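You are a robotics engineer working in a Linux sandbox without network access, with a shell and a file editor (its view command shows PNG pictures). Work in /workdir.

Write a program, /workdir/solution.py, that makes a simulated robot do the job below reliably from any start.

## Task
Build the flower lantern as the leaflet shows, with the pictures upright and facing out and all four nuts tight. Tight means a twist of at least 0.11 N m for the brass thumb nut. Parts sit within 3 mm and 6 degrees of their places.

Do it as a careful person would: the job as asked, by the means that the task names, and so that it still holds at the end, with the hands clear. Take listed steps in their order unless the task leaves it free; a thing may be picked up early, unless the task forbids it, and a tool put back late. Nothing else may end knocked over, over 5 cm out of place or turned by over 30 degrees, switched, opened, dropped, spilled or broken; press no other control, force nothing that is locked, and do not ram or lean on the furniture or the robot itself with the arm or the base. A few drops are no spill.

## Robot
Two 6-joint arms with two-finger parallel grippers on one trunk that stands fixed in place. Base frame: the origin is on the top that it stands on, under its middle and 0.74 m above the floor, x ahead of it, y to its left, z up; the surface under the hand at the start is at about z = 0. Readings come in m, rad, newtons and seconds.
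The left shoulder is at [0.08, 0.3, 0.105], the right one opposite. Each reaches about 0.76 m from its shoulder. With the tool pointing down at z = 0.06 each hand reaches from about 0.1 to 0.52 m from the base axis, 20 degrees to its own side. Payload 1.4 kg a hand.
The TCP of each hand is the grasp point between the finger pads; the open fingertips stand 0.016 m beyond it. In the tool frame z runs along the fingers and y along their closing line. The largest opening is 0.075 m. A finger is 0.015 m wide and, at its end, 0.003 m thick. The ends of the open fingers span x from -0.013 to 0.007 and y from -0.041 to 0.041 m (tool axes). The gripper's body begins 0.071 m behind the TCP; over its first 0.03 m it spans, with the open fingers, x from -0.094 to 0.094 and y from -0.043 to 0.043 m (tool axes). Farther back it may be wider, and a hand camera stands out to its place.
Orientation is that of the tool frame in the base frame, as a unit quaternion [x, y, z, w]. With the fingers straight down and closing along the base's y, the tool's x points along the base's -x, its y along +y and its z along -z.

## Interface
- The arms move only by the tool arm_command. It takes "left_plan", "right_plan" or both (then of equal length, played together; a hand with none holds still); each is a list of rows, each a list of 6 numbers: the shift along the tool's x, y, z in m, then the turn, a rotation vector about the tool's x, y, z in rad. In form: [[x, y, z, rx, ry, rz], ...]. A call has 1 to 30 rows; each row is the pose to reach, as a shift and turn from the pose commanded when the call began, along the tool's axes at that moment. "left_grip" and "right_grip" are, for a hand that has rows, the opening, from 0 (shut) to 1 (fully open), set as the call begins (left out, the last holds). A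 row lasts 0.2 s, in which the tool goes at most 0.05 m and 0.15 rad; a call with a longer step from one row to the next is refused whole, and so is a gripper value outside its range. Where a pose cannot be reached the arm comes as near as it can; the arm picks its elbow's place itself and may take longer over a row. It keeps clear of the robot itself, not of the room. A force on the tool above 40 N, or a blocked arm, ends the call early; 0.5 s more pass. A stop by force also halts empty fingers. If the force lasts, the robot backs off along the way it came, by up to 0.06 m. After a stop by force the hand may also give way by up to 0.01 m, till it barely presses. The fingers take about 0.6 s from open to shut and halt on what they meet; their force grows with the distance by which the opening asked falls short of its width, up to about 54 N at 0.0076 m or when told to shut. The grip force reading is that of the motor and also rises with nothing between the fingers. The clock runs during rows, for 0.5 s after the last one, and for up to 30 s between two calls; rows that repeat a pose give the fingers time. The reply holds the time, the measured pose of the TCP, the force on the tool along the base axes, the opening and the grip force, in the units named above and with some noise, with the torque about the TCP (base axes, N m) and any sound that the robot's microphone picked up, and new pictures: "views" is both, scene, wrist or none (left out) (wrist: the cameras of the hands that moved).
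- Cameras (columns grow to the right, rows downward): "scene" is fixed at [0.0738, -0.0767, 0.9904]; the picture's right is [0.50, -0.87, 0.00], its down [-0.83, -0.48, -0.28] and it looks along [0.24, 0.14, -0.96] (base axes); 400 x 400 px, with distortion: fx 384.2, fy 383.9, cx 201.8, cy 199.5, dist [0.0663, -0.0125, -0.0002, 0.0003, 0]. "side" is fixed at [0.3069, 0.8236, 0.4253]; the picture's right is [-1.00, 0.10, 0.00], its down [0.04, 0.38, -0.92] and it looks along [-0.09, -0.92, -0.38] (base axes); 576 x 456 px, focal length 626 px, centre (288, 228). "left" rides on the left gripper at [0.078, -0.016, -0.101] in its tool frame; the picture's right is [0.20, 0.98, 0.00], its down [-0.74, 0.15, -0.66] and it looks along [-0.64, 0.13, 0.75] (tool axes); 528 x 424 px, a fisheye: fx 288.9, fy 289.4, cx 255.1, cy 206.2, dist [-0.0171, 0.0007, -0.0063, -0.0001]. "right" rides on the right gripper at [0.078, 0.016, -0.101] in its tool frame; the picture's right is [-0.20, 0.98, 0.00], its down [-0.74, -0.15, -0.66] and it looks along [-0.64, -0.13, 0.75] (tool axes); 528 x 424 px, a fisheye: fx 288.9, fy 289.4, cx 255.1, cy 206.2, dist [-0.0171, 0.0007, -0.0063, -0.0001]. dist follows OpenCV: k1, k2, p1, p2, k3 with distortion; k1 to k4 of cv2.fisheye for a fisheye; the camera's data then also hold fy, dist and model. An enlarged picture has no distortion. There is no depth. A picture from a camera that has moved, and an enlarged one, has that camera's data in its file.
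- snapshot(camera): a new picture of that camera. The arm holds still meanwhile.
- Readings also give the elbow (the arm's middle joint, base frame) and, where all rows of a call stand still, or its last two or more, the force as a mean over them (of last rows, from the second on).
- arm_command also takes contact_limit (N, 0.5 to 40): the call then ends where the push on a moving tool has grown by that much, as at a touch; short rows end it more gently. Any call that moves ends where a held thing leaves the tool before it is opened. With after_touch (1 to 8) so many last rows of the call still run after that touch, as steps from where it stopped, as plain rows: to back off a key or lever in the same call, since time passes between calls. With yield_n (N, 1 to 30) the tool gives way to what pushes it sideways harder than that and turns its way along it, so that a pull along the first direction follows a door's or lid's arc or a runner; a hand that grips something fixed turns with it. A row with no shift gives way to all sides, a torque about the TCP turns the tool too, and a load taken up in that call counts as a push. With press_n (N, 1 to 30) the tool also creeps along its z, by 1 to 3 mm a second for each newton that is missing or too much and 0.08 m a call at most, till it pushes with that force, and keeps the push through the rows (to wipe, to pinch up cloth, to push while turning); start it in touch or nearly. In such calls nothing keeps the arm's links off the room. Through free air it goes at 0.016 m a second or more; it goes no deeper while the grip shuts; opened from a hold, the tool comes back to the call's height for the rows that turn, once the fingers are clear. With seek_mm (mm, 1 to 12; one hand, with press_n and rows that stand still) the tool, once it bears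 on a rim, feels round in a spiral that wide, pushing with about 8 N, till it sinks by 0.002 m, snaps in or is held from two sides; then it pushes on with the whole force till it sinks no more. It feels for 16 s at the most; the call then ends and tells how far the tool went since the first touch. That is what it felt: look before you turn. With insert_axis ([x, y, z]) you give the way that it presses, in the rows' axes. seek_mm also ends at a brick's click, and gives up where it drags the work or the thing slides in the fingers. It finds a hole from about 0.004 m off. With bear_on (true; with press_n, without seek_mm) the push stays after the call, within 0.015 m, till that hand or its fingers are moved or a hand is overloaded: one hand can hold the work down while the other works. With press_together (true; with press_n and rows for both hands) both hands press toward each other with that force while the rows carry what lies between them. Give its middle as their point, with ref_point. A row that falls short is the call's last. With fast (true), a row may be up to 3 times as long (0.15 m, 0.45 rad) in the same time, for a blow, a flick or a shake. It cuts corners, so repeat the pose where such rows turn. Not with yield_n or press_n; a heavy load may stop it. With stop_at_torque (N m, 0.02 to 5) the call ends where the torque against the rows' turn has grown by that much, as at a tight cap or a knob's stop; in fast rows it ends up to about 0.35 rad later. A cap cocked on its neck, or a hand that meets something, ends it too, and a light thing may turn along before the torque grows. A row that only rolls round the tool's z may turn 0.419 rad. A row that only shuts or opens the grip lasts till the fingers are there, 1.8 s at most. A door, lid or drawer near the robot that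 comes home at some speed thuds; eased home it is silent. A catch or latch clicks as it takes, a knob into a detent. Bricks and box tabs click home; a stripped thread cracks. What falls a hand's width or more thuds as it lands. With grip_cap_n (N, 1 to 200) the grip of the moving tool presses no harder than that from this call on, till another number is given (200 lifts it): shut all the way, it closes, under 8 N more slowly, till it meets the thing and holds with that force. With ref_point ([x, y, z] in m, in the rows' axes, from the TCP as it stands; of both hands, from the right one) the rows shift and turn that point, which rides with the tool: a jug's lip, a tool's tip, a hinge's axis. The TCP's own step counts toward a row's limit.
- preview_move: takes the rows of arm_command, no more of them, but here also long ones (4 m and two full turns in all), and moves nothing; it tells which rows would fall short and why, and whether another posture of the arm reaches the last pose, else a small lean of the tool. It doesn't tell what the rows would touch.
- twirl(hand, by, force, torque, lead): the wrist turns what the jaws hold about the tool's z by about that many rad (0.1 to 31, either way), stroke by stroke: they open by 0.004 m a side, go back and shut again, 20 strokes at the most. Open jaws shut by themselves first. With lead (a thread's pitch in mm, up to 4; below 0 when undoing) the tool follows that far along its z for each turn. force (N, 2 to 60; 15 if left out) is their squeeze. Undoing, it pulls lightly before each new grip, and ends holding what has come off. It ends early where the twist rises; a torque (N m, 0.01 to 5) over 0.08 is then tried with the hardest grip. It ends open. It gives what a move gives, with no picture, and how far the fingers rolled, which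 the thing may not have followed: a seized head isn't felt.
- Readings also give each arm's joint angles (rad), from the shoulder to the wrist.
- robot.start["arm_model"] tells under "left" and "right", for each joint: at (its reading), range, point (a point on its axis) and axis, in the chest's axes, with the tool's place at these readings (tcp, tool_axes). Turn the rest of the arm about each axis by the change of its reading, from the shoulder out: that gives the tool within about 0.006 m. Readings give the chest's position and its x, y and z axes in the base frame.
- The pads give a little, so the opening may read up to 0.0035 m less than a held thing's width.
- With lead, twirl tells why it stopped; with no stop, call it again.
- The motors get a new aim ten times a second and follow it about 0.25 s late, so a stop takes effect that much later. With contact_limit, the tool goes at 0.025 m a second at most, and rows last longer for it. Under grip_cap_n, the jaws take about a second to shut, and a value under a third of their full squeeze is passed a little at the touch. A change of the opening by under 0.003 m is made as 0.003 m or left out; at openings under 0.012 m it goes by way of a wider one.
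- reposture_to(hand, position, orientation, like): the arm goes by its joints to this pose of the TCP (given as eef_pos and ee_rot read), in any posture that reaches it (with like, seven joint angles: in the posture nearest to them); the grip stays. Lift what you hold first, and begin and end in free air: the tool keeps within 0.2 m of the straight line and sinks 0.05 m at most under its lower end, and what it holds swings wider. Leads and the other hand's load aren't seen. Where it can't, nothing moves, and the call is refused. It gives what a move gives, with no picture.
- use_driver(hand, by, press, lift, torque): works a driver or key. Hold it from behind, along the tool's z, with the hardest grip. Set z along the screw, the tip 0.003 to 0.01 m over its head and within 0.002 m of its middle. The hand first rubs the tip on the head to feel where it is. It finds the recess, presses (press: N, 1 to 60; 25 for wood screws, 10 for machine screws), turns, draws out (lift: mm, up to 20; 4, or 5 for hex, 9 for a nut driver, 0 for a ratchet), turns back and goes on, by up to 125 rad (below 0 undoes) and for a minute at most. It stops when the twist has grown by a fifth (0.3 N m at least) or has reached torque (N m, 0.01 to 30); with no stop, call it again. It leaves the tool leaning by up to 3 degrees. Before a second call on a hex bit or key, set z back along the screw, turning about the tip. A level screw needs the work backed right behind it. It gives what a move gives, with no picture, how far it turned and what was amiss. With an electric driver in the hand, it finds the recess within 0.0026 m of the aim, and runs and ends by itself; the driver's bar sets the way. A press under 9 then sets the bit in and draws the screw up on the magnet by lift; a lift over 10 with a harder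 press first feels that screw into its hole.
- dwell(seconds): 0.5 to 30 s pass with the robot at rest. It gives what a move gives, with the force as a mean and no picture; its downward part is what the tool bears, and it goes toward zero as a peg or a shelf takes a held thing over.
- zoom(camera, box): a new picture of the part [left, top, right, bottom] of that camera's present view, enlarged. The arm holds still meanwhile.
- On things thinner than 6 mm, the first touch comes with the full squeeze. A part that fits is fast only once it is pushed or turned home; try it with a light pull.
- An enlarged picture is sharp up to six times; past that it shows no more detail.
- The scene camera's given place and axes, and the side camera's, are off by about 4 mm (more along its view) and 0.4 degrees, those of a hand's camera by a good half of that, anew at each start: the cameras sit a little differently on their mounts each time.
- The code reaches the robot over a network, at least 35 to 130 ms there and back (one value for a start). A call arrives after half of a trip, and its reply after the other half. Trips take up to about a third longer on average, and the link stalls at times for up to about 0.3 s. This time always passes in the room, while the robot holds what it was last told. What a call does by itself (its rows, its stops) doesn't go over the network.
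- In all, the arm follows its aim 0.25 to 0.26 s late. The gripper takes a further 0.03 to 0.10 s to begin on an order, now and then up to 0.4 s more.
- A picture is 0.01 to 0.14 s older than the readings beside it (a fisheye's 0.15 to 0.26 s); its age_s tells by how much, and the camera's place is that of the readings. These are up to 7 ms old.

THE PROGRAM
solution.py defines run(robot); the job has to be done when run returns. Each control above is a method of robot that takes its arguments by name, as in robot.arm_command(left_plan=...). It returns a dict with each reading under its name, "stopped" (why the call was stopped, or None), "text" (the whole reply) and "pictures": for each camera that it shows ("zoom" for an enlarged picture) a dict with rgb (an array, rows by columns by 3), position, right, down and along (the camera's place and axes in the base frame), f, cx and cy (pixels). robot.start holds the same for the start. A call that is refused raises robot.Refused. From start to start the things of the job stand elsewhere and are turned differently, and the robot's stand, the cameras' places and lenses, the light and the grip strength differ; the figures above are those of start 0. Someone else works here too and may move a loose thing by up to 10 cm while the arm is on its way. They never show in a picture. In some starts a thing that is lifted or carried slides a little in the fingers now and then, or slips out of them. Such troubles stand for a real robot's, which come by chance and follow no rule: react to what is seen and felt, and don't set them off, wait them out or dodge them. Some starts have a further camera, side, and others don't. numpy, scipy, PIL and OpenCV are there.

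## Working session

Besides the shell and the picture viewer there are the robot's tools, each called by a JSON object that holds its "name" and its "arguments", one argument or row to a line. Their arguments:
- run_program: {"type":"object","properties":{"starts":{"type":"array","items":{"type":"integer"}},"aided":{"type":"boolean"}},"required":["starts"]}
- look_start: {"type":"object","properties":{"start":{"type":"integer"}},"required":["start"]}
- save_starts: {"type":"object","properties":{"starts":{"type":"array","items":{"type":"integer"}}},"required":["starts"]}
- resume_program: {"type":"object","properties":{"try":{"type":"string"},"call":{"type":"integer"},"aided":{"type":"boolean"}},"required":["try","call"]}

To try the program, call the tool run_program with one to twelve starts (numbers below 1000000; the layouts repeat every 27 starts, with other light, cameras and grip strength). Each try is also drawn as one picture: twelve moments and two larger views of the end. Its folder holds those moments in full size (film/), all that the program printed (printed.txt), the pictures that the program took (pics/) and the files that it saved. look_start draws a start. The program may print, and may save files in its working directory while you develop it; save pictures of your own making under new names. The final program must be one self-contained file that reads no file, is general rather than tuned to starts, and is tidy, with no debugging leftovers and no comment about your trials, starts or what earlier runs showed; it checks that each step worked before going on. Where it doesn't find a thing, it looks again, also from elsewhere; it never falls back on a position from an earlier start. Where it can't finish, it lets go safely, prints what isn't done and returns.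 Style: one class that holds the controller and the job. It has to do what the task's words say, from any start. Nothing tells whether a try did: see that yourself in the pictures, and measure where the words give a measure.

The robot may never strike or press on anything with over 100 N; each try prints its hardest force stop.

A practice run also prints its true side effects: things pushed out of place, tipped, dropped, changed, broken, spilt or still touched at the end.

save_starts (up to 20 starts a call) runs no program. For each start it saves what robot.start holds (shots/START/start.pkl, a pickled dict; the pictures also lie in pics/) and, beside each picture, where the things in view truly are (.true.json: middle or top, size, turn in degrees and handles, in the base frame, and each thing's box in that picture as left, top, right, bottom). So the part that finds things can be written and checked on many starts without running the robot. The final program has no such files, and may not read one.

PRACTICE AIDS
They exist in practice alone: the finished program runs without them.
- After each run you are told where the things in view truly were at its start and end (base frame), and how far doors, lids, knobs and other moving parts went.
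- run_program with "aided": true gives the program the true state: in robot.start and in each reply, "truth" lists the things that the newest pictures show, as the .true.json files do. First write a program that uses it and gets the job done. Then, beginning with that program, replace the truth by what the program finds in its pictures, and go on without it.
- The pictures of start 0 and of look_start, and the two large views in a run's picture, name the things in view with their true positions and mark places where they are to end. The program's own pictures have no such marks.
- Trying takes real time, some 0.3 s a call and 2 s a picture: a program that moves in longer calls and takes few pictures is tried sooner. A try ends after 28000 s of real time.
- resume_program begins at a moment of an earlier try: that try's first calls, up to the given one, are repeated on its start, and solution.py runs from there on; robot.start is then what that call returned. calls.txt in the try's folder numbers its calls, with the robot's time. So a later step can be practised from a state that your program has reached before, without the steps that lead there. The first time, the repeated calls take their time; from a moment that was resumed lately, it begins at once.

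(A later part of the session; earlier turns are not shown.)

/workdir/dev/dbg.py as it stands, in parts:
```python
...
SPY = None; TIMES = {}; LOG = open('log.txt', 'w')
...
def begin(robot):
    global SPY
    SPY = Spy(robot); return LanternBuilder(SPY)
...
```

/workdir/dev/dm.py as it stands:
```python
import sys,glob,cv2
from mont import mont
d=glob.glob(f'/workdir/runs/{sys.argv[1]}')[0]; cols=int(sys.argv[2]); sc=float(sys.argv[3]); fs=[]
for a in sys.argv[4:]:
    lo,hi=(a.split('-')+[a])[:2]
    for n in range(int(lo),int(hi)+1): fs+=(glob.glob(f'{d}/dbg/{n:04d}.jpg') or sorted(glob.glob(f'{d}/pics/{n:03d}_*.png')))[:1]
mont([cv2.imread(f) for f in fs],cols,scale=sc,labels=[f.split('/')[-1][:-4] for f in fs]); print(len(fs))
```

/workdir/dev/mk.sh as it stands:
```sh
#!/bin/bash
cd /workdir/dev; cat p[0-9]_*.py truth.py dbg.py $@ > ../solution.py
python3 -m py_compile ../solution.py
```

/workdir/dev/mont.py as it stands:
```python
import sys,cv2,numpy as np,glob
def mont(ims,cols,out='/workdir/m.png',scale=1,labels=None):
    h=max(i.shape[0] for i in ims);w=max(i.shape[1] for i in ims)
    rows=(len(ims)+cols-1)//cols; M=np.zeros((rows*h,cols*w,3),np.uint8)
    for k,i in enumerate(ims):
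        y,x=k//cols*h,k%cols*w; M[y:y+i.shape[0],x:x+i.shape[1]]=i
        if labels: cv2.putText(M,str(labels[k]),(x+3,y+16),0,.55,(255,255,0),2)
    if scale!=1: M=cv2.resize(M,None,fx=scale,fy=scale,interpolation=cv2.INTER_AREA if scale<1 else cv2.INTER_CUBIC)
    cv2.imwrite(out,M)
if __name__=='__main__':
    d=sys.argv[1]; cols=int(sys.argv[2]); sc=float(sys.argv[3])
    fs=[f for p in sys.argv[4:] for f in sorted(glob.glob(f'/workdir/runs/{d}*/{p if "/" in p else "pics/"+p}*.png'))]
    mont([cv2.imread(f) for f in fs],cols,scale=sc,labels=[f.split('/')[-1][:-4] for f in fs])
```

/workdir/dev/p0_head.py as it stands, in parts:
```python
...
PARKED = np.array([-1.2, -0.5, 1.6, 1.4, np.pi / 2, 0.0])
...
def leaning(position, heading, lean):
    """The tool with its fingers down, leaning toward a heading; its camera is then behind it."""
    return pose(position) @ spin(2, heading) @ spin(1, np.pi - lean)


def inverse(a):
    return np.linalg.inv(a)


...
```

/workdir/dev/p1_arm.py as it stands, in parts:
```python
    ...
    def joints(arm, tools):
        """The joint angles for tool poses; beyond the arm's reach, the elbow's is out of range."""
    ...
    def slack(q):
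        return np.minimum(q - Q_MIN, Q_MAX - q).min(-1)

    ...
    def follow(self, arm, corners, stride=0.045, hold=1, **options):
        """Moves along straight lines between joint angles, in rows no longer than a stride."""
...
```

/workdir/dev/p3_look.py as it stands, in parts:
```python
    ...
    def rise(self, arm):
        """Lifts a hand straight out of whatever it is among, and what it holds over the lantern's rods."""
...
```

View /workdir/m.png

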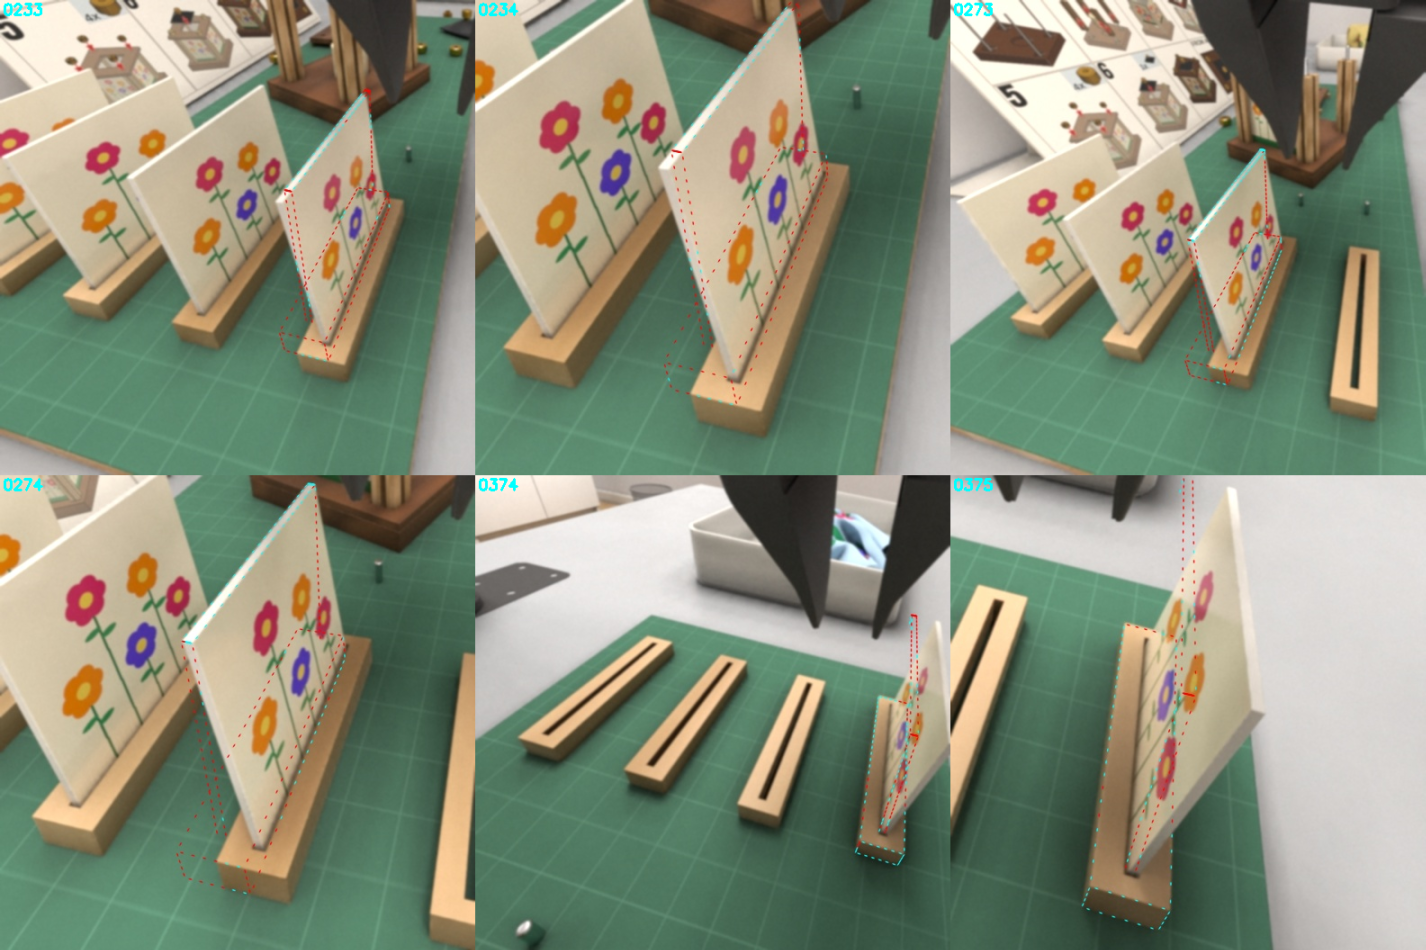

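```bash
cd /workdir/runs; grep -E "TROUBLE|CRASH|FOUND (nut|roof|frame|base)|RELOCATED|SURVEYED|==|END|STOPPED|TOOK|GRIPPED|TWIST" 027_start128/log.txt | grep -v -E "post|panel|candle" | cut -c1-150 | head -70
```

```text
[31 42s 58r] FOUND base[ 368  108    9]t0 T[ 3.   8.  -0.5] tilt 0.0/0
[31 42s 76r] FOUND frame[ 452 -155   13]t5 T[ 3.1  7.7  0.1] tilt 5.2/5
[31 42s 81r] FOUND roof[214 -75   5]t11 T[ 2.6  7.8 -0.8] tilt 11.2/12
[31 42s 83r] FOUND nut[ 302 -138    9]t0 T[ 3.1  8.1 -0. ] tilt 0.0/0
[31 42s 85r] FOUND nut[ 261   26    9]t0 T[ 3.   7.9  0. ] tilt 0.0/0
[31 42s 87r] FOUND nut[445 -56   9]t0 T[ 3.   8.2 -0. ] tilt 0.0/0
[31 42s 88r] FOUND nut[ 290 -239   14]t180 T[ 3.3  8.1 -0.1] tilt 180.0/180
[31 42s 88r] SURVEYED lost: []
[41 66s 110r]    GRIPPED T[ 2.9  8.   0.4] tilt 0.3/0
[65 90s 152r]    GRIPPED T[ 3.5  8.   0.1] tilt 0.2/0
[119 139s 257r]    GRIPPED T[ 2.5  7.9  0.2] tilt 0.1/0
[154 173s 337r]    GRIPPED T[ 2.4  7.4  0.2] tilt 0.4/0
[198 215s 449r]    GRIPPED T[ 2.4  7.7  0.1] tilt 0.2/0
[230 250s 525r]    GRIPPED T[ 3.   7.9 -0.2] tilt 0.4/0
[268 290s 616r]    GRIPPED T[ 2.8  8.4 -0.3] tilt 0.7/1
[296 322s 686r]    GRIPPED T[ 3.   7.7 -0.4] tilt 0.5/1
[312 340s 730r]    GRIPPED T[ 3.2  8.1 -0.4] tilt 0.7/1
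[347 379s 811r]    GRIPPED T[ 2.9  8.2 -0.3] tilt 0.8/1
[369 403s 870r] == INSTALL frame left at [ 452.13 -154.91   13.08] lean 40 cost 4.1
[372 407s 876r] RELOCATED True frame[ 452 -155   13]t5 T[ 3.1  7.4 -0. ] tilt 5.1/5
[381 415s 888r] TOOK frame opening 0.0311 [ 0.06 -0.27 -1.3 ]mm [-0.44 -0.28 -0.08]deg
[381 415s 888r]    GRIPPED T[ 3.1  7.4 -0.1] tilt 5.1/5
[400 432s 924r] == INSTALL nut left at [ 261.04   25.95    9.05] lean 15 cost 2.4
[403 436s 930r] RELOCATED True nut[ 261   26    9]t0 T[ 2.8  8.   0.1] tilt 0.0/0
[412 445s 941r] TOOK nut opening 0.0162 [-1.62 -0.42 -0.79]mm [-0.25 -0.28  0.09]deg
[412 445s 941r]    GRIPPED T[ 2.5  7.6  0.3] tilt 0.2/1
[496 571s 1279r]    TWIST 0.223 [  0.     5.68   4.16   4.92   1.33   5.92  11.58  14.9   14.61  17.24  22.31]
[497 572s 1280r] == SET_ASIDE nut right at [ 290.3  -238.95   14.  ] lean -133 cost 2.5
[522 607s 1322r] RELOCATED True nut[ 287 -239    0]t0 T[ 0.1  7.7 -0. ] tilt 0.0/180
[522 607s 1322r] TROUBLE the nut lies otherwise than it seemed advance:1784 set_aside:1396 take:1316
[523 611s 1324r] == INSTALL nut right at [ 287.1  -239.31   -0.04] lean 35 cost 3.2
[526 613s 1328r] RELOCATED True nut[ 290 -239   14]t180 T[ 3.   8.   0.1] tilt 180.0/180
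[526 613s 1328r] TROUBLE the nut lies otherwise than it seemed advance:1794 install:1501 take:1316
[527 617s 1331r] == SET_ASIDE nut right at [ 290.04 -238.99   14.  ] lean -133 cost 1.7
[530 620s 1336r] RELOCATED True nut[ 290 -239   14]t180 T[ 2.9  8.1  0.1] tilt 180.0/180
[547 646s 1354r] TROUBLE the nut is not in the fingers advance:1784 set_aside:1396 take:1326 check_hold:1264
[556 657s 1367r] FOUND nut[ 290 -239   14]t180 T[ 3.   8.4  0. ] tilt 180.0/180
[556 657s 1367r] SURVEYED lost: []
[556 657s 1367r] == SET_ASIDE nut right at [ 290.03 -238.62   14.  ] lean -133 cost 1.7
[559 662s 1373r] RELOCATED True nut[ 290 -239   14]t180 T[ 3.   8.   0.1] tilt 180.0/180
[576 689s 1392r] TROUBLE the nut is not in the fingers advance:1784 set_aside:1396 take:1326 check_hold:1264
[585 700s 1406r] FOUND nut[ 290 -239   14]t180 T[ 3.   8.3 -0. ] tilt 180.0/180
[585 700s 1406r] SURVEYED lost: []
[585 700s 1407r] == SET_ASIDE nut right at [ 289.95 -238.68   14.  ] lean -133 cost 1.7
[588 704s 1412r] RELOCATED True nut[ 290 -239   14]t180 T[ 3.   8.1  0.1] tilt 180.0/180
[605 731s 1431r] TROUBLE the nut is not in the fingers advance:1784 set_aside:1396 take:1326 check_hold:1264
[614 742s 1444r] FOUND nut[ 290 -239   14]t180 T[ 2.9  8.2 -0. ] tilt 180.0/180
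[614 742s 1444r] SURVEYED lost: []
[614 742s 1445r] == SET_ASIDE nut right at [ 289.9  -238.84   14.  ] lean -133 cost 1.7
[617 746s 1451r] RELOCATED True nut[ 290 -239   14]t180 T[ 3.1  8.   0.1] tilt 180.0/180
[634 774s 1471r] TROUBLE the nut is not in the fingers advance:1784 set_aside:1396 take:1326 check_hold:1264
[655 804s 1510r] FOUND nut[ 290 -239   14]t180 T[ 2.9  8.3 -0. ] tilt 180.0/180
[655 804s 1510r] SURVEYED lost: []
[655 804s 1511r] == SET_ASIDE nut right at [ 289.93 -238.67   14.  ] lean -133 cost 1.7
[658 808s 1516r] RELOCATED True nut[ 290 -239   14]t180 T[ 3.1  8.   0.1] tilt 180.0/180
[675 835s 1536r] TROUBLE the nut is not in the fingers advance:1784 set_aside:1396 take:1326 check_hold:1264
[684 846s 1551r] FOUND nut[ 290 -239   14]t180 T[ 3.1  8.5  0. ] tilt 180.0/180
[684 846s 1551r] SURVEYED lost: []
[684 846s 1552r] == SET_ASIDE nut right at [ 290.11 -238.55   14.  ] lean -133 cost 1.7
[687 851s 1558r] RELOCATED True nut[ 290 -239   14]t180 T[ 3.   8.1  0.1] tilt 180.0/180
[704 878s 1578r] TROUBLE the nut is not in the fingers advance:1784 set_aside:1396 take:1326 check_hold:1264
[713 889s 1593r] FOUND nut[ 290 -239   14]t180 T[ 2.9  8.4 -0. ] tilt 180.0/180
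[713 889s 1593r] SURVEYED lost: []
[713 889s 1594r] == SET_ASIDE nut right at [ 289.89 -238.62   14.  ] lean -133 cost 1.7
[716 893s 1599r] RELOCATED True nut[ 290 -239   14]t180 T[ 3.4  8.2  0. ] tilt 180.0/180
[733 910s 1612r] TROUBLE the nut is not in the fingers advance:1784 set_aside:1396 take:1326 check_hold:1264
[742 917s 1624r] FOUND nut[ 290 -239   14]t180 T[ 2.6  8.1  0. ] tilt 180.0/180
[742 917s 1624r] SURVEYED lost: []
[742 917s 1625r] == SET_ASIDE nut right at [ 289.65 -238.94   14.  ] lean -133 cost 1.7
[745 921s 1630r] RELOCATED True nut[ 290 -239   14]t180 T[ 3.1  8.   0.1] tilt 180.0/180
```

```bash
cd /workdir/runs; awk -F'[[ ]' '$2>=527 && $2<=547' 027_start128/log.txt | cut -c1-170 | grep -v "fit nut"; sed -n 528,548p 027_start128/calls.txt; cd ../dev; python3 dm.py 027_start128 3 0.9 521-522 525-526 529-530
```

```text
[527 617s 1331r] STATE saved {'arm_command': 1006, 'snapshot': 3, 'zoom': 204} cpu 75
[527 617s 1331r] == SET_ASIDE nut right at [ 290.04 -238.99   14.  ] lean -133 cost 1.7
[530 620s 1335r]    grid right [-0.33  0.02 -0.09]mm [ 0.03 -0.02  0.09]deg 0.99 sd [ 0.18  0.22  0.15]
[530 620s 1336r] RELOCATED True nut[ 290 -239   14]t180 T[ 2.9  8.1  0.1] tilt 180.0/180
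[540 635s 1346r]    not settled
[546 644s 1352r]    not settled
[547 646s 1354r] TROUBLE the nut is not in the fingers advance:1784 set_aside:1396 take:1326 check_hold:1264
528 620.1 s arm_command
529 620.5 s zoom
530 620.5 s zoom
531 622.6 s arm_command
532 623.9 s arm_command
533 625.3 s arm_command
534 626.7 s arm_command
535 628.1 s arm_command
536 629.4 s arm_command
537 630.8 s arm_command
538 632.2 s arm_command
539 633.5 s arm_command
540 634.9 s arm_command
541 636.7 s arm_command
542 638.1 s arm_command
543 639.4 s arm_command
544 640.9 s arm_command
545 642.3 s arm_command
546 643.6 s arm_command
547 646.4 s arm_command
548 647.6 s arm_command
6
```

View /workdir/m.png

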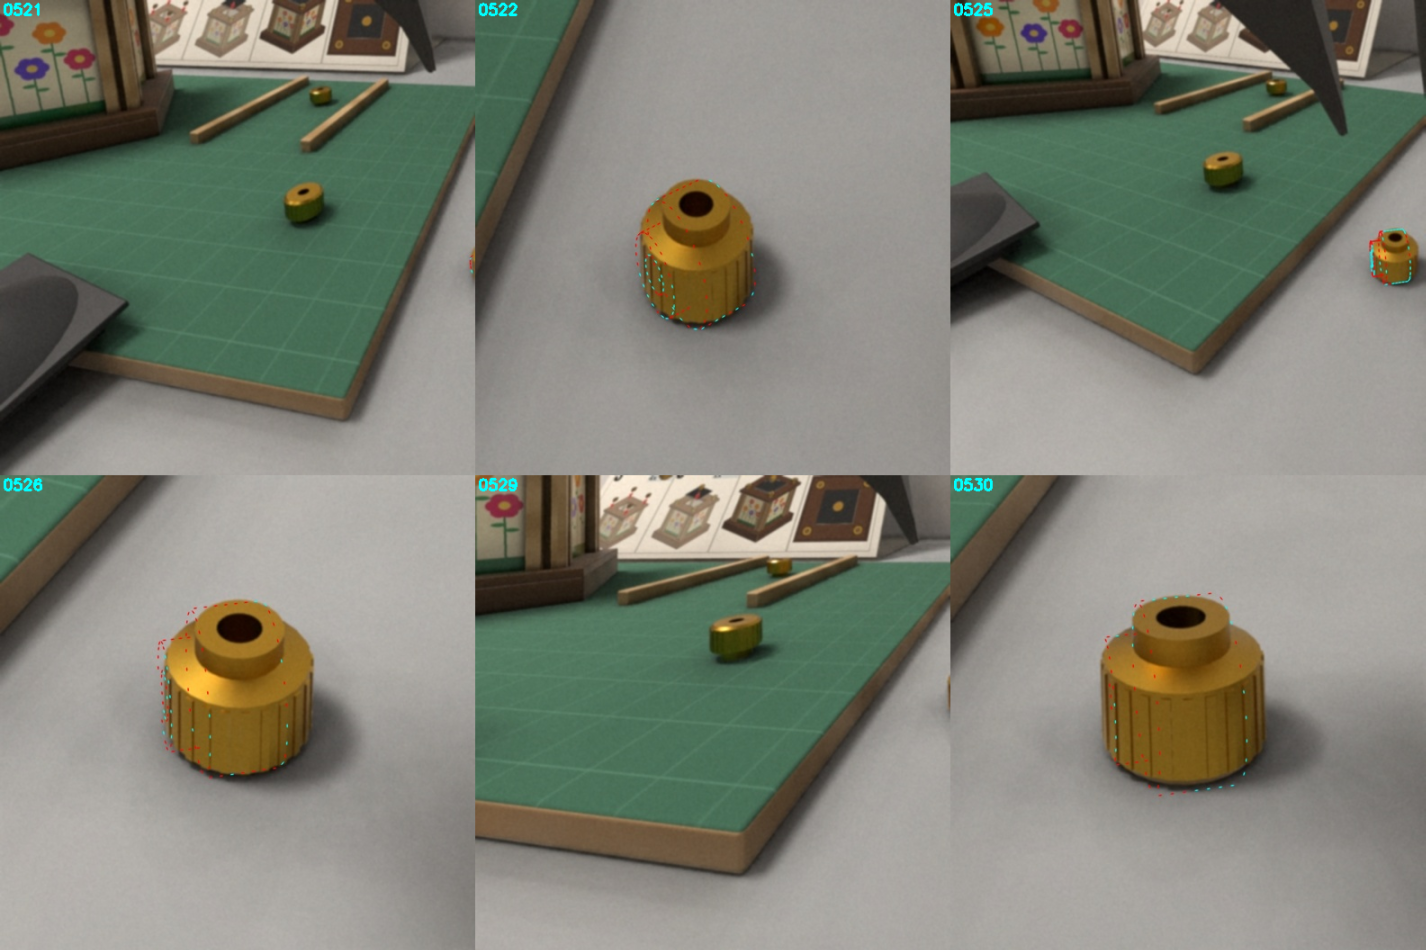

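View /workdir/runs/027_start128/film.png

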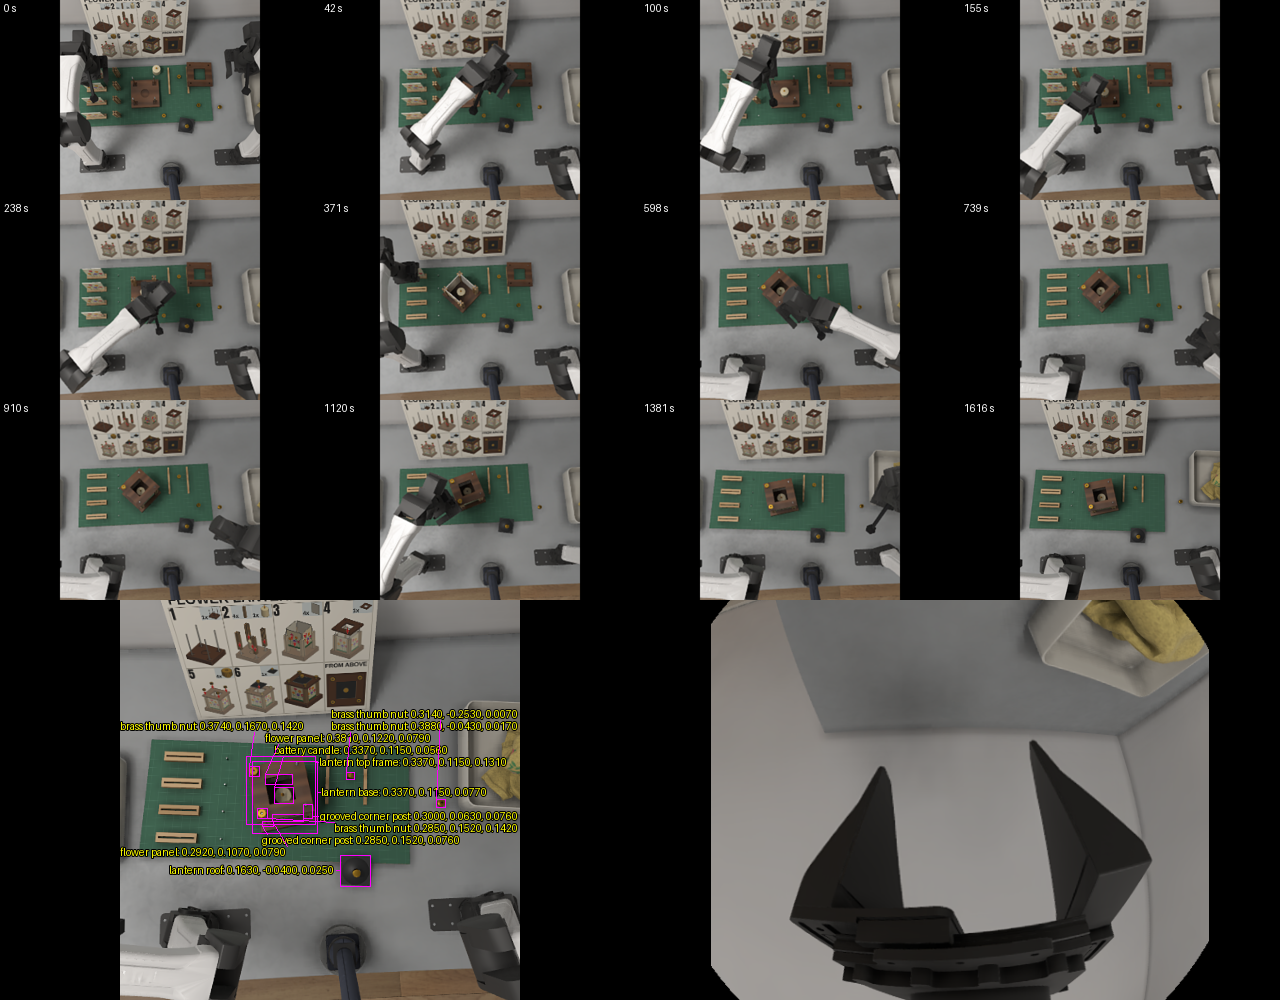

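```bash
cd /workdir/runs; grep -E "TROUBLE|CRASH|FOUND (nut|roof|frame|base)|RELOCATED|SURVEYED lost: \[.+\]|==|END|STOPPED|TOOK|GRIPPED|TWIST|settled|TEXT" 027_start128/log.txt | awk -F'[[ ]' '$2>=745' | cut -c1-170 | head -70; ls 027_start128/film
```

```text
[745 921s 1630r] RELOCATED True nut[ 290 -239   14]t180 T[ 3.1  8.   0.1] tilt 180.0/180
[755 930s 1638r]    not settled
[761 935s 1642r]    not settled
[762 938s 1643r] TROUBLE the nut is not in the fingers advance:1784 set_aside:1396 take:1326 check_hold:1264
[777 961s 1675r] SURVEYED lost: ['nut']
[777 961s 1676r] == INSTALL nut left at [ 302.06 -137.95    8.98] lean 15 cost 2.5
[782 973s 1698r] RELOCATED True nut[ 302 -138    9]t0 T[ 2.9  8.1  0.1] tilt 0.0/0
[789 980s 1709r] TOOK nut opening 0.0159 [ 1.54 -0.42  2.59]mm [-0.17  0.21  0.06]deg
[789 980s 1709r]    GRIPPED T[ 2.9  8.4  0.3] tilt 0.2/2
[815 1005s 1751r] FOUND nut[ 290 -239   14]t180 T[ 3.1  8.4 -0. ] tilt 180.0/180
[864 1099s 1921r] TROUBLE the lantern is not where it was advance:1779 fasten:1760 screw:1544 view_lantern:1256
[890 1137s 1966r] FOUND base[ 367   96    9]t0 T[ 2.7  7.7 -0.5] tilt 0.0/0
[911 1169s 2023r]    TWIST 0.236 [  0.     4.43  16.18  19.08  19.85  23.6 ]
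[912 1170s 2025r] == SET_ASIDE nut right at [ 290.07 -238.6    14.  ] lean -133 cost 1.7
[915 1177s 2031r] RELOCATED False nut[ 290 -239    0]t0 T[ 3.1  8.4  0. ] tilt 0.0/180
[915 1177s 2031r] TROUBLE the nut is not where it was advance:1784 set_aside:1396 take:1313
[926 1192s 2130r] STOPPED arm_command stopped in row 2 (right hand): the force on the tool passed its limit at 52 N (the readings are from after the stop); the commanded 
[926 1192s 2130r]    TEXT stops so far: 1, the hardest at 52 N
[926 1192s 2130r]    TEXT stopped in row 2 (right hand): the force on the tool passed its limit at 52 N (the readings are from after the stop); the commanded pose is now 
[926 1192s 2130r] TROUBLE the right hand was stopped on its way survey:1740 explore:1024 scan:992 travel:652
[927 1195s 2132r]    TEXT stops so far: 1, the hardest at 52 N
[928 1196s 2133r]    TEXT stops so far: 1, the hardest at 52 N
[929 1198s 2135r]    TEXT stops so far: 1, the hardest at 52 N
[931 1200s 2138r]    TEXT stops so far: 1, the hardest at 52 N
[933 1201s 2141r]    TEXT stops so far: 1, the hardest at 52 N
[934 1203s 2142r]    TEXT stops so far: 1, the hardest at 52 N
[935 1205s 2144r]    TEXT stops so far: 1, the hardest at 52 N
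[936 1206s 2146r]    TEXT stops so far: 1, the hardest at 52 N
[938 1209s 2149r]    TEXT stops so far: 1, the hardest at 52 N
[939 1211s 2152r]    TEXT stops so far: 1, the hardest at 52 N
[940 1214s 2165r]    TEXT stops so far: 1, the hardest at 52 N
[942 1218s 2181r] STOPPED arm_command stopped in row 10 (right hand): the force on the tool passed its limit at 49 N (the readings are from after the stop); the commanded
[942 1218s 2181r]    TEXT stops so far: 2, the hardest at 52 N
[942 1218s 2181r]    TEXT stopped in row 10 (right hand): the force on the tool passed its limit at 49 N (the readings are from after the stop); the commanded pose is now
[942 1218s 2181r] TROUBLE the right hand was stopped on its way survey:1740 explore:1024 scan:992 travel:652
[943 1222s 2193r]    TEXT stops so far: 2, the hardest at 52 N
[944 1224s 2195r]    TEXT stops so far: 2, the hardest at 52 N
[945 1228s 2197r]    TEXT stops so far: 2, the hardest at 52 N
[948 1231s 2201r]    TEXT stops so far: 2, the hardest at 52 N
[950 1231s 2204r] FOUND nut[ 290 -239   14]t180 T[ 3.   8.4 -0. ] tilt 180.0/180
[950 1231s 2205r] == SET_ASIDE nut right at [ 289.98 -238.62   14.  ] lean -133 cost 1.7
[951 1235s 2207r]    TEXT stops so far: 2, the hardest at 52 N
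[953 1235s 2210r] RELOCATED True nut[ 289 -238   14]t180 T[ 2.4  8.8 -0.1] tilt 180.0/180
[954 1237s 2211r]    TEXT stops so far: 2, the hardest at 52 N
[955 1238s 2211r]    TEXT stops so far: 2, the hardest at 52 N
[956 1239s 2212r]    TEXT stops so far: 2, the hardest at 52 N
[957 1240s 2213r]    TEXT stops so far: 2, the hardest at 52 N
[958 1241s 2213r]    TEXT stops so far: 2, the hardest at 52 N
[959 1242s 2214r]    TEXT stops so far: 2, the hardest at 52 N
[960 1243s 2215r]    TEXT stops so far: 2, the hardest at 52 N
[961 1244s 2216r]    TEXT stops so far: 2, the hardest at 52 N
[962 1245s 2216r]    TEXT stops so far: 2, the hardest at 52 N
[963 1246s 2217r]    TEXT stops so far: 2, the hardest at 52 N
[963 1246s 2217r]    not settled
[964 1248s 2219r]    TEXT stops so far: 2, the hardest at 52 N
[965 1249s 2222r]    TEXT stops so far: 2, the hardest at 52 N
[966 1250s 2224r]    TEXT stops so far: 2, the hardest at 52 N
[967 1250s 2227r]    TEXT stops so far: 2, the hardest at 52 N
[968 1252s 2230r]    TEXT stops so far: 2, the hardest at 52 N
[969 1252s 2232r]    TEXT stops so far: 2, the hardest at 52 N
[969 1252s 2232r]    not settled
[970 1255s 2235r]    TEXT stops so far: 2, the hardest at 52 N
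[970 1255s 2235r] TROUBLE the nut is not in the fingers advance:1784 set_aside:1396 take:1326 check_hold:1264
[971 1256s 2237r]    TEXT stops so far: 2, the hardest at 52 N
[972 1259s 2243r]    TEXT stops so far: 2, the hardest at 52 N
[973 1260s 2244r]    TEXT stops so far: 2, the hardest at 52 N
[974 1262s 2246r]    TEXT stops so far: 2, the hardest at 52 N
[977 1265s 2250r]    TEXT stops so far: 2, the hardest at 52 N
[979 1265s 2253r] FOUND nut[ 287 -250   14]t180 T[ 2.8  8.4 -0. ] tilt 180.0/180
[979 1265s 2253r] == SET_ASIDE nut right at [ 286.77 -249.59   14.  ] lean -133 cost 1.7
00_0s.png
01_42s.png
02_100s.png
03_155s.png
04_238s.png
05_371s.png
06_598s.png
07_739s.png
08_910s.png
09_1120s.png
10_1381s.png
11_1616s.png
```

```bash
cd /workdir/runs; grep -E "TROUBLE|CRASH|FOUND (nut|roof|frame|base)|RELOCATED|SURVEYED lost: \[.+\]|==|END|STOPPED|TOOK|GRIPPED|TWIST|settled|STEERED" 027_start130/log.txt | awk -F'[[ ]' '$2>=451' | cut -c1-170 | head -110
```

```text
[451 546s 1001r] RELOCATED True panel[ 468   61    9]t0 T[  5.8 -13.9   0. ] tilt 2.9/6
[459 554s 1015r] TOOK panel opening 0.0021 [-2.43  0.04 -1.15]mm [ 0.04 -0.25 -0.11]deg
[459 554s 1015r]    GRIPPED T[  3.  -13.8  -0.3] tilt 0.4/0
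[486 583s 1088r] == INSTALL frame right at [ 428.41 -324.87   17.51] lean 5 cost 0.9
[489 586s 1093r] RELOCATED True frame[ 428 -324   18]t0 T[  3.  -14.2  -0.2] tilt 0.1/0
[496 592s 1103r] TOOK frame opening 0.0312 [-0.13  0.01  0.97]mm [ 0.13  0.77  0.09]deg
[496 592s 1103r]    GRIPPED T[  3.1 -14.2  -0.1] tilt 0.1/0
[513 610s 1138r] == INSTALL nut right at [ 269.94 -229.71    9.02] lean 10 cost 2.4
[516 616s 1144r] RELOCATED True nut[ 270 -230    9]t0 T[  2.8 -14.    0.1] tilt 0.0/0
[522 622s 1151r] TOOK nut opening 0.0169 [ 0.1  -0.01 -0.32]mm [ 0.17 -0.24 -0.03]deg
[522 622s 1151r]    GRIPPED T[  2.6 -13.4   0.3] tilt 0.3/1
[576 716s 1399r] STOPPED arm_command stopped in row 9 (right hand): the held thing left the tool; the commanded pose is now the measured one
[576 716s 1399r] TROUBLE a nut has left the fingers advance:1779 fasten:1760 screw:1560
[583 730s 1421r] STOPPED arm_command stopped in row 9 (right hand): the held thing left the tool; the commanded pose is now the measured one
[583 730s 1421r] TROUBLE a nut has left the fingers advance:1779 fasten:1760 screw:1560
[590 744s 1441r] STOPPED arm_command stopped in row 8 (right hand): the held thing left the tool; the commanded pose is now the measured one
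[590 744s 1441r] TROUBLE a nut has left the fingers advance:1779 fasten:1760 screw:1560
[616 780s 1529r]    TWIST 0.236 [  0.     0.24   9.63  12.91  15.23  15.74  17.14  21.66  22.28  23.61]
[617 781s 1532r] == SET_ASIDE nut right at [ 299.57 -485.18    9.1 ] lean 100 cost 2.3
[620 788s 1540r] RELOCATED True nut[ 300 -485    9]t90 T[  2.8 -13.6   1.1] tilt 90.0/90
[633 800s 1552r] TOOK nut opening 0.0161 [ 0.01 -0.1   0.88]mm [ 0.01  0.09 -0.  ]deg
[633 800s 1552r]    GRIPPED T[  3.4 -13.    0.9] tilt 90.0/90
[641 814s 1578r] == SET_ASIDE nut left at [ 259.97 -124.3    18.1 ] lean -43 cost 1.5
[645 827s 1589r] RELOCATED True nut[ 259 -121   18]t90 T[  1.8 -11.7   1.1] tilt 90.0/90
[655 836s 1600r] TOOK nut opening 0.0159 [-0.77 -0.76  0.53]mm [ 0.02 -0.01 -0.03]deg
[655 836s 1600r]    GRIPPED T[  1.6 -11.8  -0.1] tilt 90.0/90
[663 849s 1618r] == INSTALL nut right at [277.07 -95.96   9.  ] lean 10 cost 2.2
[668 862s 1631r] RELOCATED True nut[275 -98   9]t0 T[  2.4 -14.1   0. ] tilt 0.0/0
[680 873s 1646r] TOOK nut opening 0.0169 [-0.18 -0.13 -0.52]mm [ 0.07 -0.46 -0.01]deg
[680 873s 1646r]    GRIPPED T[  2.5 -14.4   0.2] tilt 0.2/0
[751 1004s 1913r]    TWIST 0.156 [  0.     1.78   7.86  15.6   12.17]
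[776 1054s 2016r] STOPPED arm_command stopped in row 12 (right hand): the held thing left the tool; the commanded pose is now the measured one
[776 1054s 2016r] TROUBLE a nut has left the fingers advance:1779 fasten:1760 screw:1560
[857 1231s 2358r] STOPPED arm_command stopped in row 10 (right hand): the held thing left the tool; the commanded pose is now the measured one
[857 1231s 2358r] TROUBLE a nut has left the fingers advance:1779 fasten:1760 screw:1560
[864 1246s 2378r] STOPPED arm_command stopped in row 8 (right hand): the held thing left the tool; the commanded pose is now the measured one
[864 1246s 2378r] TROUBLE a nut has left the fingers advance:1779 fasten:1760 screw:1560
[876 1268s 2408r]    not settled
[888 1278s 2447r]    TWIST 0.256 [  0.     1.04   2.21  10.99  15.12  17.51  19.78  21.85  23.44  25.58]
[889 1280s 2450r] == INSTALL nut right at [ 330.74 -312.11    8.99] lean 10 cost 2.5
[892 1285s 2455r] RELOCATED True nut[ 331 -313    9]t0 T[  2.9 -14.1   0.1] tilt 0.0/0
[904 1295s 2468r] TOOK nut opening 0.0164 [ 0.96 -0.21 -0.02]mm [ 0.02  0.14 -0.  ]deg
[904 1295s 2468r]    GRIPPED T[  2.9 -14.1   0. ] tilt 0.1/0
[971 1413s 2715r]    TWIST 0.234 [  0.     1.45  12.04  15.12  17.84  23.36  20.88]
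[972 1414s 2716r] == INSTALL nut right at [ 365.02 -423.89    8.98] lean 20 cost 2.8
[975 1418s 2721r] RELOCATED True nut[ 365 -424    9]t0 T[  2.8 -14.    0.1] tilt 0.0/0
[983 1425s 2730r] TOOK nut opening 0.0166 [ 0.26 -0.32  0.11]mm [ 0.26 -0.35 -0.09]deg
[983 1425s 2730r]    GRIPPED T[  2.9 -14.4   0.1] tilt 0.2/0
[997 1439s 2748r]    not settled
[1025 1469s 2808r] TROUBLE a nut has left the fingers advance:1779 fasten:1760 screw:1560
[1032 1480s 2828r] TROUBLE a nut has left the fingers advance:1779 fasten:1760 screw:1560
[1039 1492s 2849r] TROUBLE a nut has left the fingers advance:1779 fasten:1760 screw:1560
[1046 1503s 2866r] TROUBLE a nut has left the fingers advance:1779 fasten:1760 screw:1560
[1135 1656s 3190r]    TWIST 0.229 [  0.     2.36   3.59  11.72  12.41  17.64  19.83  19.44  20.34  21.93  22.93]
[1136 1657s 3191r] == INSTALL roof right at [ 242.1  -396.68   10.63] lean 15 cost 0.8
[1139 1660s 3197r] RELOCATED True roof[ 240 -400   10]t1 T[  1.1 -12.    0.5] tilt 1.2/0
[1148 1672s 3220r] STOPPED arm_command stopped in row 3 (right hand): the force on the tool passed its limit at 40 N (the readings are from after the stop); the commanded
[1153 1678s 3225r] TROUBLE the roof is not in the fingers advance:1794 install:1501 take:1326 check_hold:1264
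[1162 1687s 3237r] FOUND roof[ 216 -413    5]t12 T[  3.1 -14.3  -1.5] tilt 12.1/11
[1162 1687s 3237r] == INSTALL roof right at [ 216.32 -412.97    5.46] lean 15 cost 0.8
[1165 1690s 3241r] RELOCATED True roof[ 216 -412    7]t11 T[  2.9 -13.7   0.4] tilt 10.6/11
[1175 1703s 3250r]    not settled
[1181 1714s 3257r]    not settled
[1182 1716s 3259r] TROUBLE the roof is not in the fingers advance:1794 install:1501 take:1326 check_hold:1264
[1191 1724s 3270r] FOUND roof[ 216 -413    5]t11 T[  3.3 -14.   -1.4] tilt 11.3/11
[1191 1724s 3270r] == INSTALL roof right at [ 216.26 -412.76    5.49] lean 15 cost 0.8
[1194 1727s 3274r] RELOCATED True roof[ 216 -412    6]t11 T[  2.9 -14.4  -0.5] tilt 11.3/11
[1204 1742s 3284r]    not settled
[1210 1754s 3293r]    not settled
[1211 1756s 3294r] TROUBLE the roof is not in the fingers advance:1794 install:1501 take:1326 check_hold:1264
[1227 1777s 3331r] STOPPED arm_command stopped in row 10 (right hand): the force on the tool passed its limit at 50 N (the readings are from after the stop); the commande
[1227 1777s 3331r] TROUBLE the right hand was stopped on its way survey:1740 explore:1024 scan:992 travel:652
[1241 1796s 3357r] FOUND roof[ 272 -412    6]t10 T[  7.7 -37.1   0.6] tilt 10.5/10
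[1241 1796s 3357r] == INSTALL roof right at [ 272.39 -412.03    6.42] lean 20 cost 0.9
[1244 1800s 3361r] RELOCATED True roof[ 272 -412    7]t10 T[  7.8 -36.3   0.9] tilt 9.9/10
[1254 1810s 3368r]    not settled
[1260 1816s 3373r]    not settled
[1263 1817s 3377r] TOOK roof opening 0.0169 [-1.18  0.   -5.45]mm [-0.    0.24 -0.  ]deg
[1263 1817s 3377r]    GRIPPED T[  7.3 -36.7   0.6] tilt 10.3/10
[1267 1823s 3388r] TROUBLE the lantern is not where it was advance:1794 install:1505 insert:1478 sight:1418 view_lantern:1256
[1299 1862s 3458r] SURVEYED lost: ['base']
[1299 1862s 3458r] TROUBLE the lantern's base is not found advance:1772
[1331 1904s 3530r] SURVEYED lost: ['base']
[1331 1904s 3530r] TROUBLE the lantern's base is not found advance:1772
[1363 1948s 3607r] FOUND base[467 -86   9]t0 T[  2.7 -14.   -0.5] tilt 0.0/0
[1363 1948s 3607r] == INSTALL roof right held cost 0.3
[1376 1960s 3631r]    not settled
[1378 1962s 3636r] TROUBLE the lantern is not where it was advance:1776 install:1505 insert:1478 sight:1418 view_lantern:1256
[1401 1992s 3709r] FOUND base[467 -86   9]t0 T[  2.7 -13.7  -0.5] tilt 0.0/0
[1401 1992s 3709r] == INSTALL roof right held cost 0.3
[1407 1998s 3720r] TROUBLE the roof is not seen in the fingers advance:1776 install:1505 insert:1478 sight:1419 refit_held:1282
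[1415 2009s 3744r]    not settled
[1424 2020s 3768r] FOUND roof[ 268 -380    9]t14 T[-11.2 -18.3  -0.1] tilt 14.2/15
[1424 2020s 3768r] == INSTALL roof right at [ 267.8  -380.23    9.05] lean 20 cost 1.1
[1427 2024s 3774r] RELOCATED True roof[ 268 -380    9]t14 T[-10.7 -17.5  -0.4] tilt 14.3/15
[1437 2035s 3790r]    not settled
[1443 2041s 3806r]    not settled
[1444 2043s 3812r] TROUBLE the roof is not in the fingers advance:1794 install:1501 take:1326 check_hold:1264
[1453 2054s 3829r] FOUND roof[ 296 -376    9]t1 T[  3.2 -12.5  -0.7] tilt 1.2/0
[1453 2054s 3829r] == INSTALL roof right at [ 295.66 -376.4     8.79] lean 25 cost 1.1
[1456 2059s 3836r] RELOCATED True roof[ 300 -383    9]t0 T[  7.7 -19.   -0.6] tilt 0.4/0
[1466 2070s 3864r]    not settled
[1472 2074s 3879r]    not settled
[1473 2076s 3886r] TROUBLE the roof is not in the fingers advance:1794 install:1501 take:1326 check_hold:1264
[1476 2082s 3895r] END ['roof']
```

View /workdir/runs/027_start130/film.png

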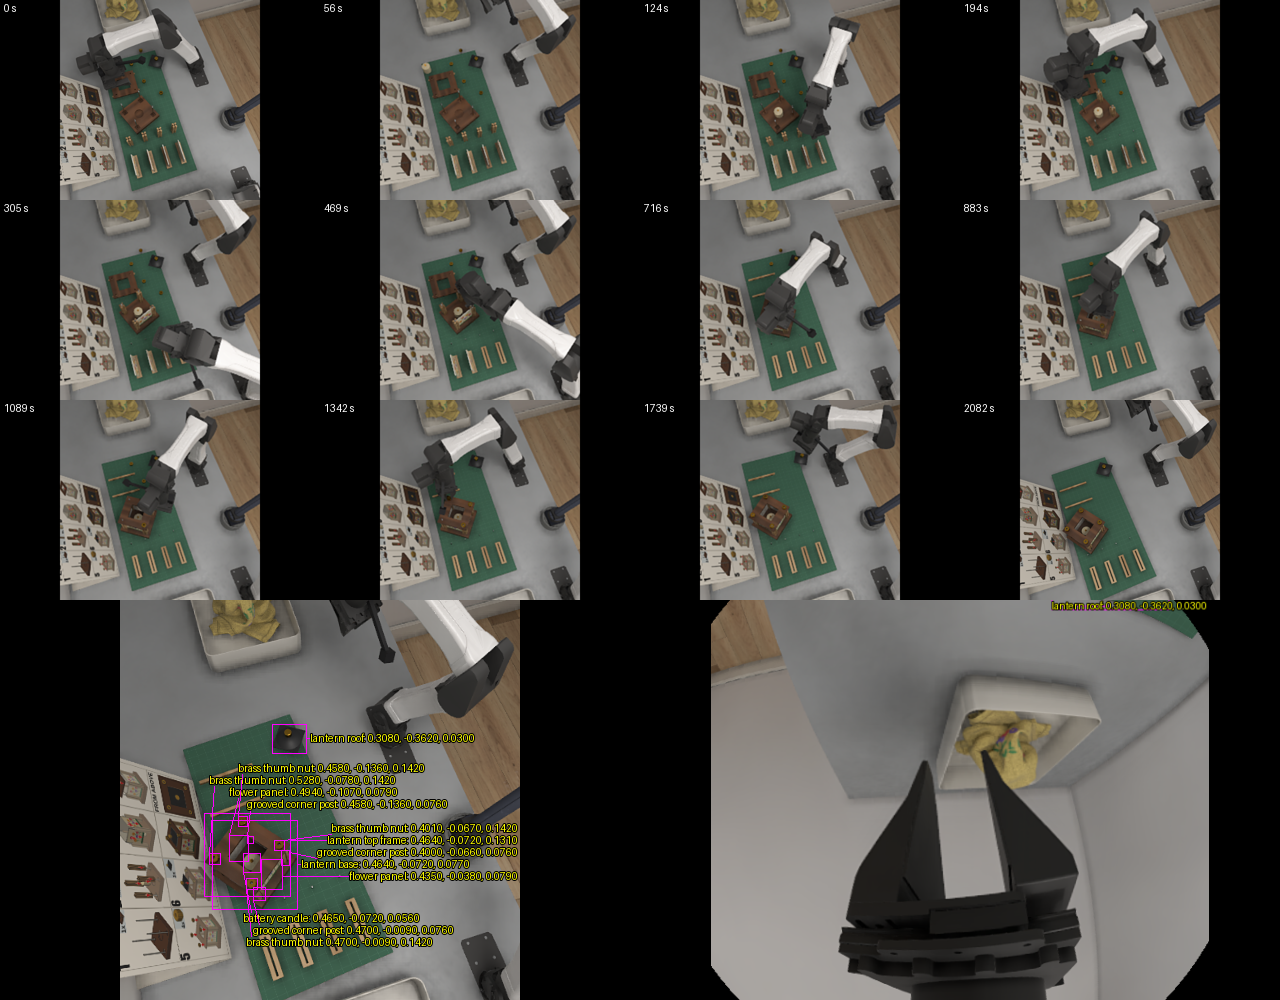

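```bash
cd /workdir/runs; awk -F'[[ ]' '$2>=535 && $2<=620' 027_start130/log.txt | grep -E "nut|fit frame|TROUB|STOP|TEXT" | grep -v "fit nut" | cut -c1-150 | head -60
```

```text
[536 634s 1183r]    fit frame placed [ 0.31  0.02 -0.07]mm [-0.    0.    0.07]deg share 0.86 123
[536 634s 1183r]    nut True [ 0.04  0.26  5.31]mm 
[536 634s 1183r]    SEATED nut [ 0.04  0.26  5.31]mm [-0.22  0.48 -0.04]deg
[538 634s 1186r]    fit frame placed [ 0.32  0.08 -0.1 ]mm [ 0.    0.01  0.06]deg share 0.85 121
[538 634s 1186r]    nut True [-0.01  0.13  5.12]mm 
[547 657s 1236r]    fit frame placed [ 0.4   2.8   0.05]mm [-0.01  0.01 -1.38]deg share 0.85 100
[547 657s 1236r]    nut True [-0.23 -0.04  3.92]mm 
[556 676s 1278r]    fit frame placed [ 0.75  2.73 -0.02]mm [-0.01  0.01 -1.45]deg share 0.89 100
[556 676s 1278r]    nut True [-0.28 -0.05  2.62]mm 
[565 694s 1331r]    fit frame placed [ 1.56  3.26 -0.  ]mm [-0.01  0.01 -1.7 ]deg share 0.83 99
[565 694s 1331r]    nut True [-0.25 -0.05  1.49]mm 
[574 711s 1388r]    fit frame placed [ 1.28  3.62  0.06]mm [-0.01 -0.01 -1.78]deg share 0.78 96
[574 711s 1389r]    nut True [-0.35 -0.04  0.37]mm 
[576 716s 1399r] STOPPED arm_command stopped in row 9 (right hand): the held thing left the tool; the commanded pose is now the measured one
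[576 716s 1399r]    TEXT stopped in row 9 (right hand): the held thing left the tool; the commanded pose is now the measured one
[576 716s 1399r] TROUBLE a nut has left the fingers advance:1779 fasten:1760 screw:1560
[581 722s 1407r]    fit frame placed [ 2.3   2.19 -0.19]mm [-0.    0.01 -2.02]deg share 0.91 158
[581 722s 1407r]    nut True [-0.06  0.15  0.27]mm 
[583 730s 1421r] STOPPED arm_command stopped in row 9 (right hand): the held thing left the tool; the commanded pose is now the measured one
[583 730s 1421r]    TEXT stopped in row 9 (right hand): the held thing left the tool; the commanded pose is now the measured one
[583 730s 1421r] TROUBLE a nut has left the fingers advance:1779 fasten:1760 screw:1560
[588 736s 1427r]    fit frame placed [ 3.51  3.08 -0.19]mm [-0.01  0.   -2.65]deg share 0.86 176
[588 736s 1427r]    nut True [-0.01  0.12  0.22]mm 
[590 744s 1441r] STOPPED arm_command stopped in row 8 (right hand): the held thing left the tool; the commanded pose is now the measured one
[590 744s 1441r]    TEXT stopped in row 8 (right hand): the held thing left the tool; the commanded pose is now the measured one
[590 744s 1441r] TROUBLE a nut has left the fingers advance:1779 fasten:1760 screw:1560
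[595 750s 1447r]    fit frame placed [ 1.27 -0.35 -0.17]mm [ 0.    0.01  0.2 ]deg share 0.92 145
[595 750s 1447r]    nut True [-0.06  0.12  0.26]mm 
[617 781s 1532r] == SET_ASIDE nut right at [ 299.57 -485.18    9.1 ] lean 100 cost 2.3
[620 788s 1540r] RELOCATED True nut[ 300 -485    9]t90 T[  2.8 -13.6   1.1] tilt 90.0/90
```

```bash
cd /workdir/runs; awk -F'[[ ]' '$2>=690 && $2<=890' 027_start130/log.txt | grep -E "   nut|TWIST|TROUB" | cut -c1-120 | head -70
```

```text
[696 887s 1675r]    nut True [ 0.1   0.41  5.34]mm 
[698 887s 1677r]    nut True [ 0.09  0.2   4.99]mm 
[707 912s 1720r]    nut True [-0.06 -0.8   4.  ]mm 
[716 934s 1764r]    nut True [-0.2  -0.28  2.33]mm 
[725 954s 1807r]    nut True [-0.17 -0.76  1.04]mm 
[734 975s 1848r]    nut True [-0.16 -0.73  0.85]mm 
[741 990s 1877r]    nut True [-0.15 -0.25  0.33]mm 
[751 1004s 1913r]    TWIST 0.156 [  0.     1.78   7.86  15.6   12.17]
[753 1004s 1916r]    nut True [-0.44 -0.9   0.59]mm 
[760 1020s 1947r]    nut True [-0.15 -0.19  0.53]mm 
[767 1035s 1976r]    nut True [-0.2  -0.33  0.6 ]mm 
[774 1049s 2005r]    nut True [-0.18 -0.41  0.61]mm 
[776 1054s 2016r] TROUBLE a nut has left the fingers advance:1779 fasten:1760 screw:1560
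[781 1061s 2025r]    nut True [ 0.09  0.16  0.53]mm 
[788 1080s 2060r]    nut True [ 0.01 -0.69  1.27]mm 
[797 1102s 2103r]    nut True [-0.19 -0.78  0.62]mm 
[804 1117s 2133r]    nut True [-0.09 -0.69  0.7 ]mm 
[811 1131s 2164r]    nut True [-0.05 -0.79  0.7 ]mm 
[818 1146s 2191r]    nut True [-0.12 -0.3   0.63]mm 
[825 1161s 2219r]    nut True [-0.11 -0.55  0.57]mm 
[832 1175s 2249r]    nut True [-0.13 -0.64  0.49]mm 
[839 1190s 2277r]    nut True [-0.09 -0.26  0.44]mm 
[846 1205s 2306r]    nut True [-0.06 -0.74  0.74]mm 
[853 1219s 2334r]    nut True [-0.07 -0.63  0.42]mm 
[857 1231s 2358r] TROUBLE a nut has left the fingers advance:1779 fasten:1760 screw:1560
[862 1236s 2365r]    nut True [-0.01  0.19  0.2 ]mm 
[864 1246s 2378r] TROUBLE a nut has left the fingers advance:1779 fasten:1760 screw:1560
[869 1251s 2385r]    nut True [ 0.04  0.08  0.32]mm 
[888 1278s 2447r]    TWIST 0.256 [  0.     1.04   2.21  10.99  15.12  17.51  19.78  21.85  23.44  25.58]
```

```bash
cd /workdir/dev; cat > x10.py <<'EOF'
def run(robot):
    B = begin(robot); rng = np.random.default_rng(1); out = []
    for arm in B.arms.values():
        B.rise(arm); B.follow(arm, [PARKED])
    arm = B.arms['right']
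    B.follow(arm, [np.array([0.0, -0.3, 1.5, 1.2, 1.57, 0.0])])
    print(SPY.last['text'])
    t0 = time.time()
    while len(out) < 700 and time.time() - t0 < 400:
        r, a = rng.uniform(0.1, 0.33), rng.uniform(-0.8, 1.2)
        tool = leaning([0.06 + r * np.cos(a), -0.3 + r * np.sin(a), rng.choice([0.02, 0.04, 0.08, 0.14, 0.2])], a + rng.uniform(-2.6, 2.6), rng.uniform(-0.6, 0.9))
        q = B.joints(arm, tool)
        if B.slack(q) < 0.02: continue
        steps = inverse(arm.command) @ tool[None]
        rows = np.c_[steps[:, :3, 3], Rotation.from_matrix(steps[:, :3, :3]).as_rotvec()]
        try: rep = robot.preview_move(right_plan=rows.tolist())
        except robot.Refused as e: rep = dict(text='REFUSED ' + str(e))
        out.append((q, tool, {k: v for k, v in rep.items() if k != 'pictures'}))
    _pickle.dump(out, open('preview.pkl', 'wb')); print(len(out), time.time() - t0)
EOF
./mk.sh x10.py
```

```text
(no output)
```

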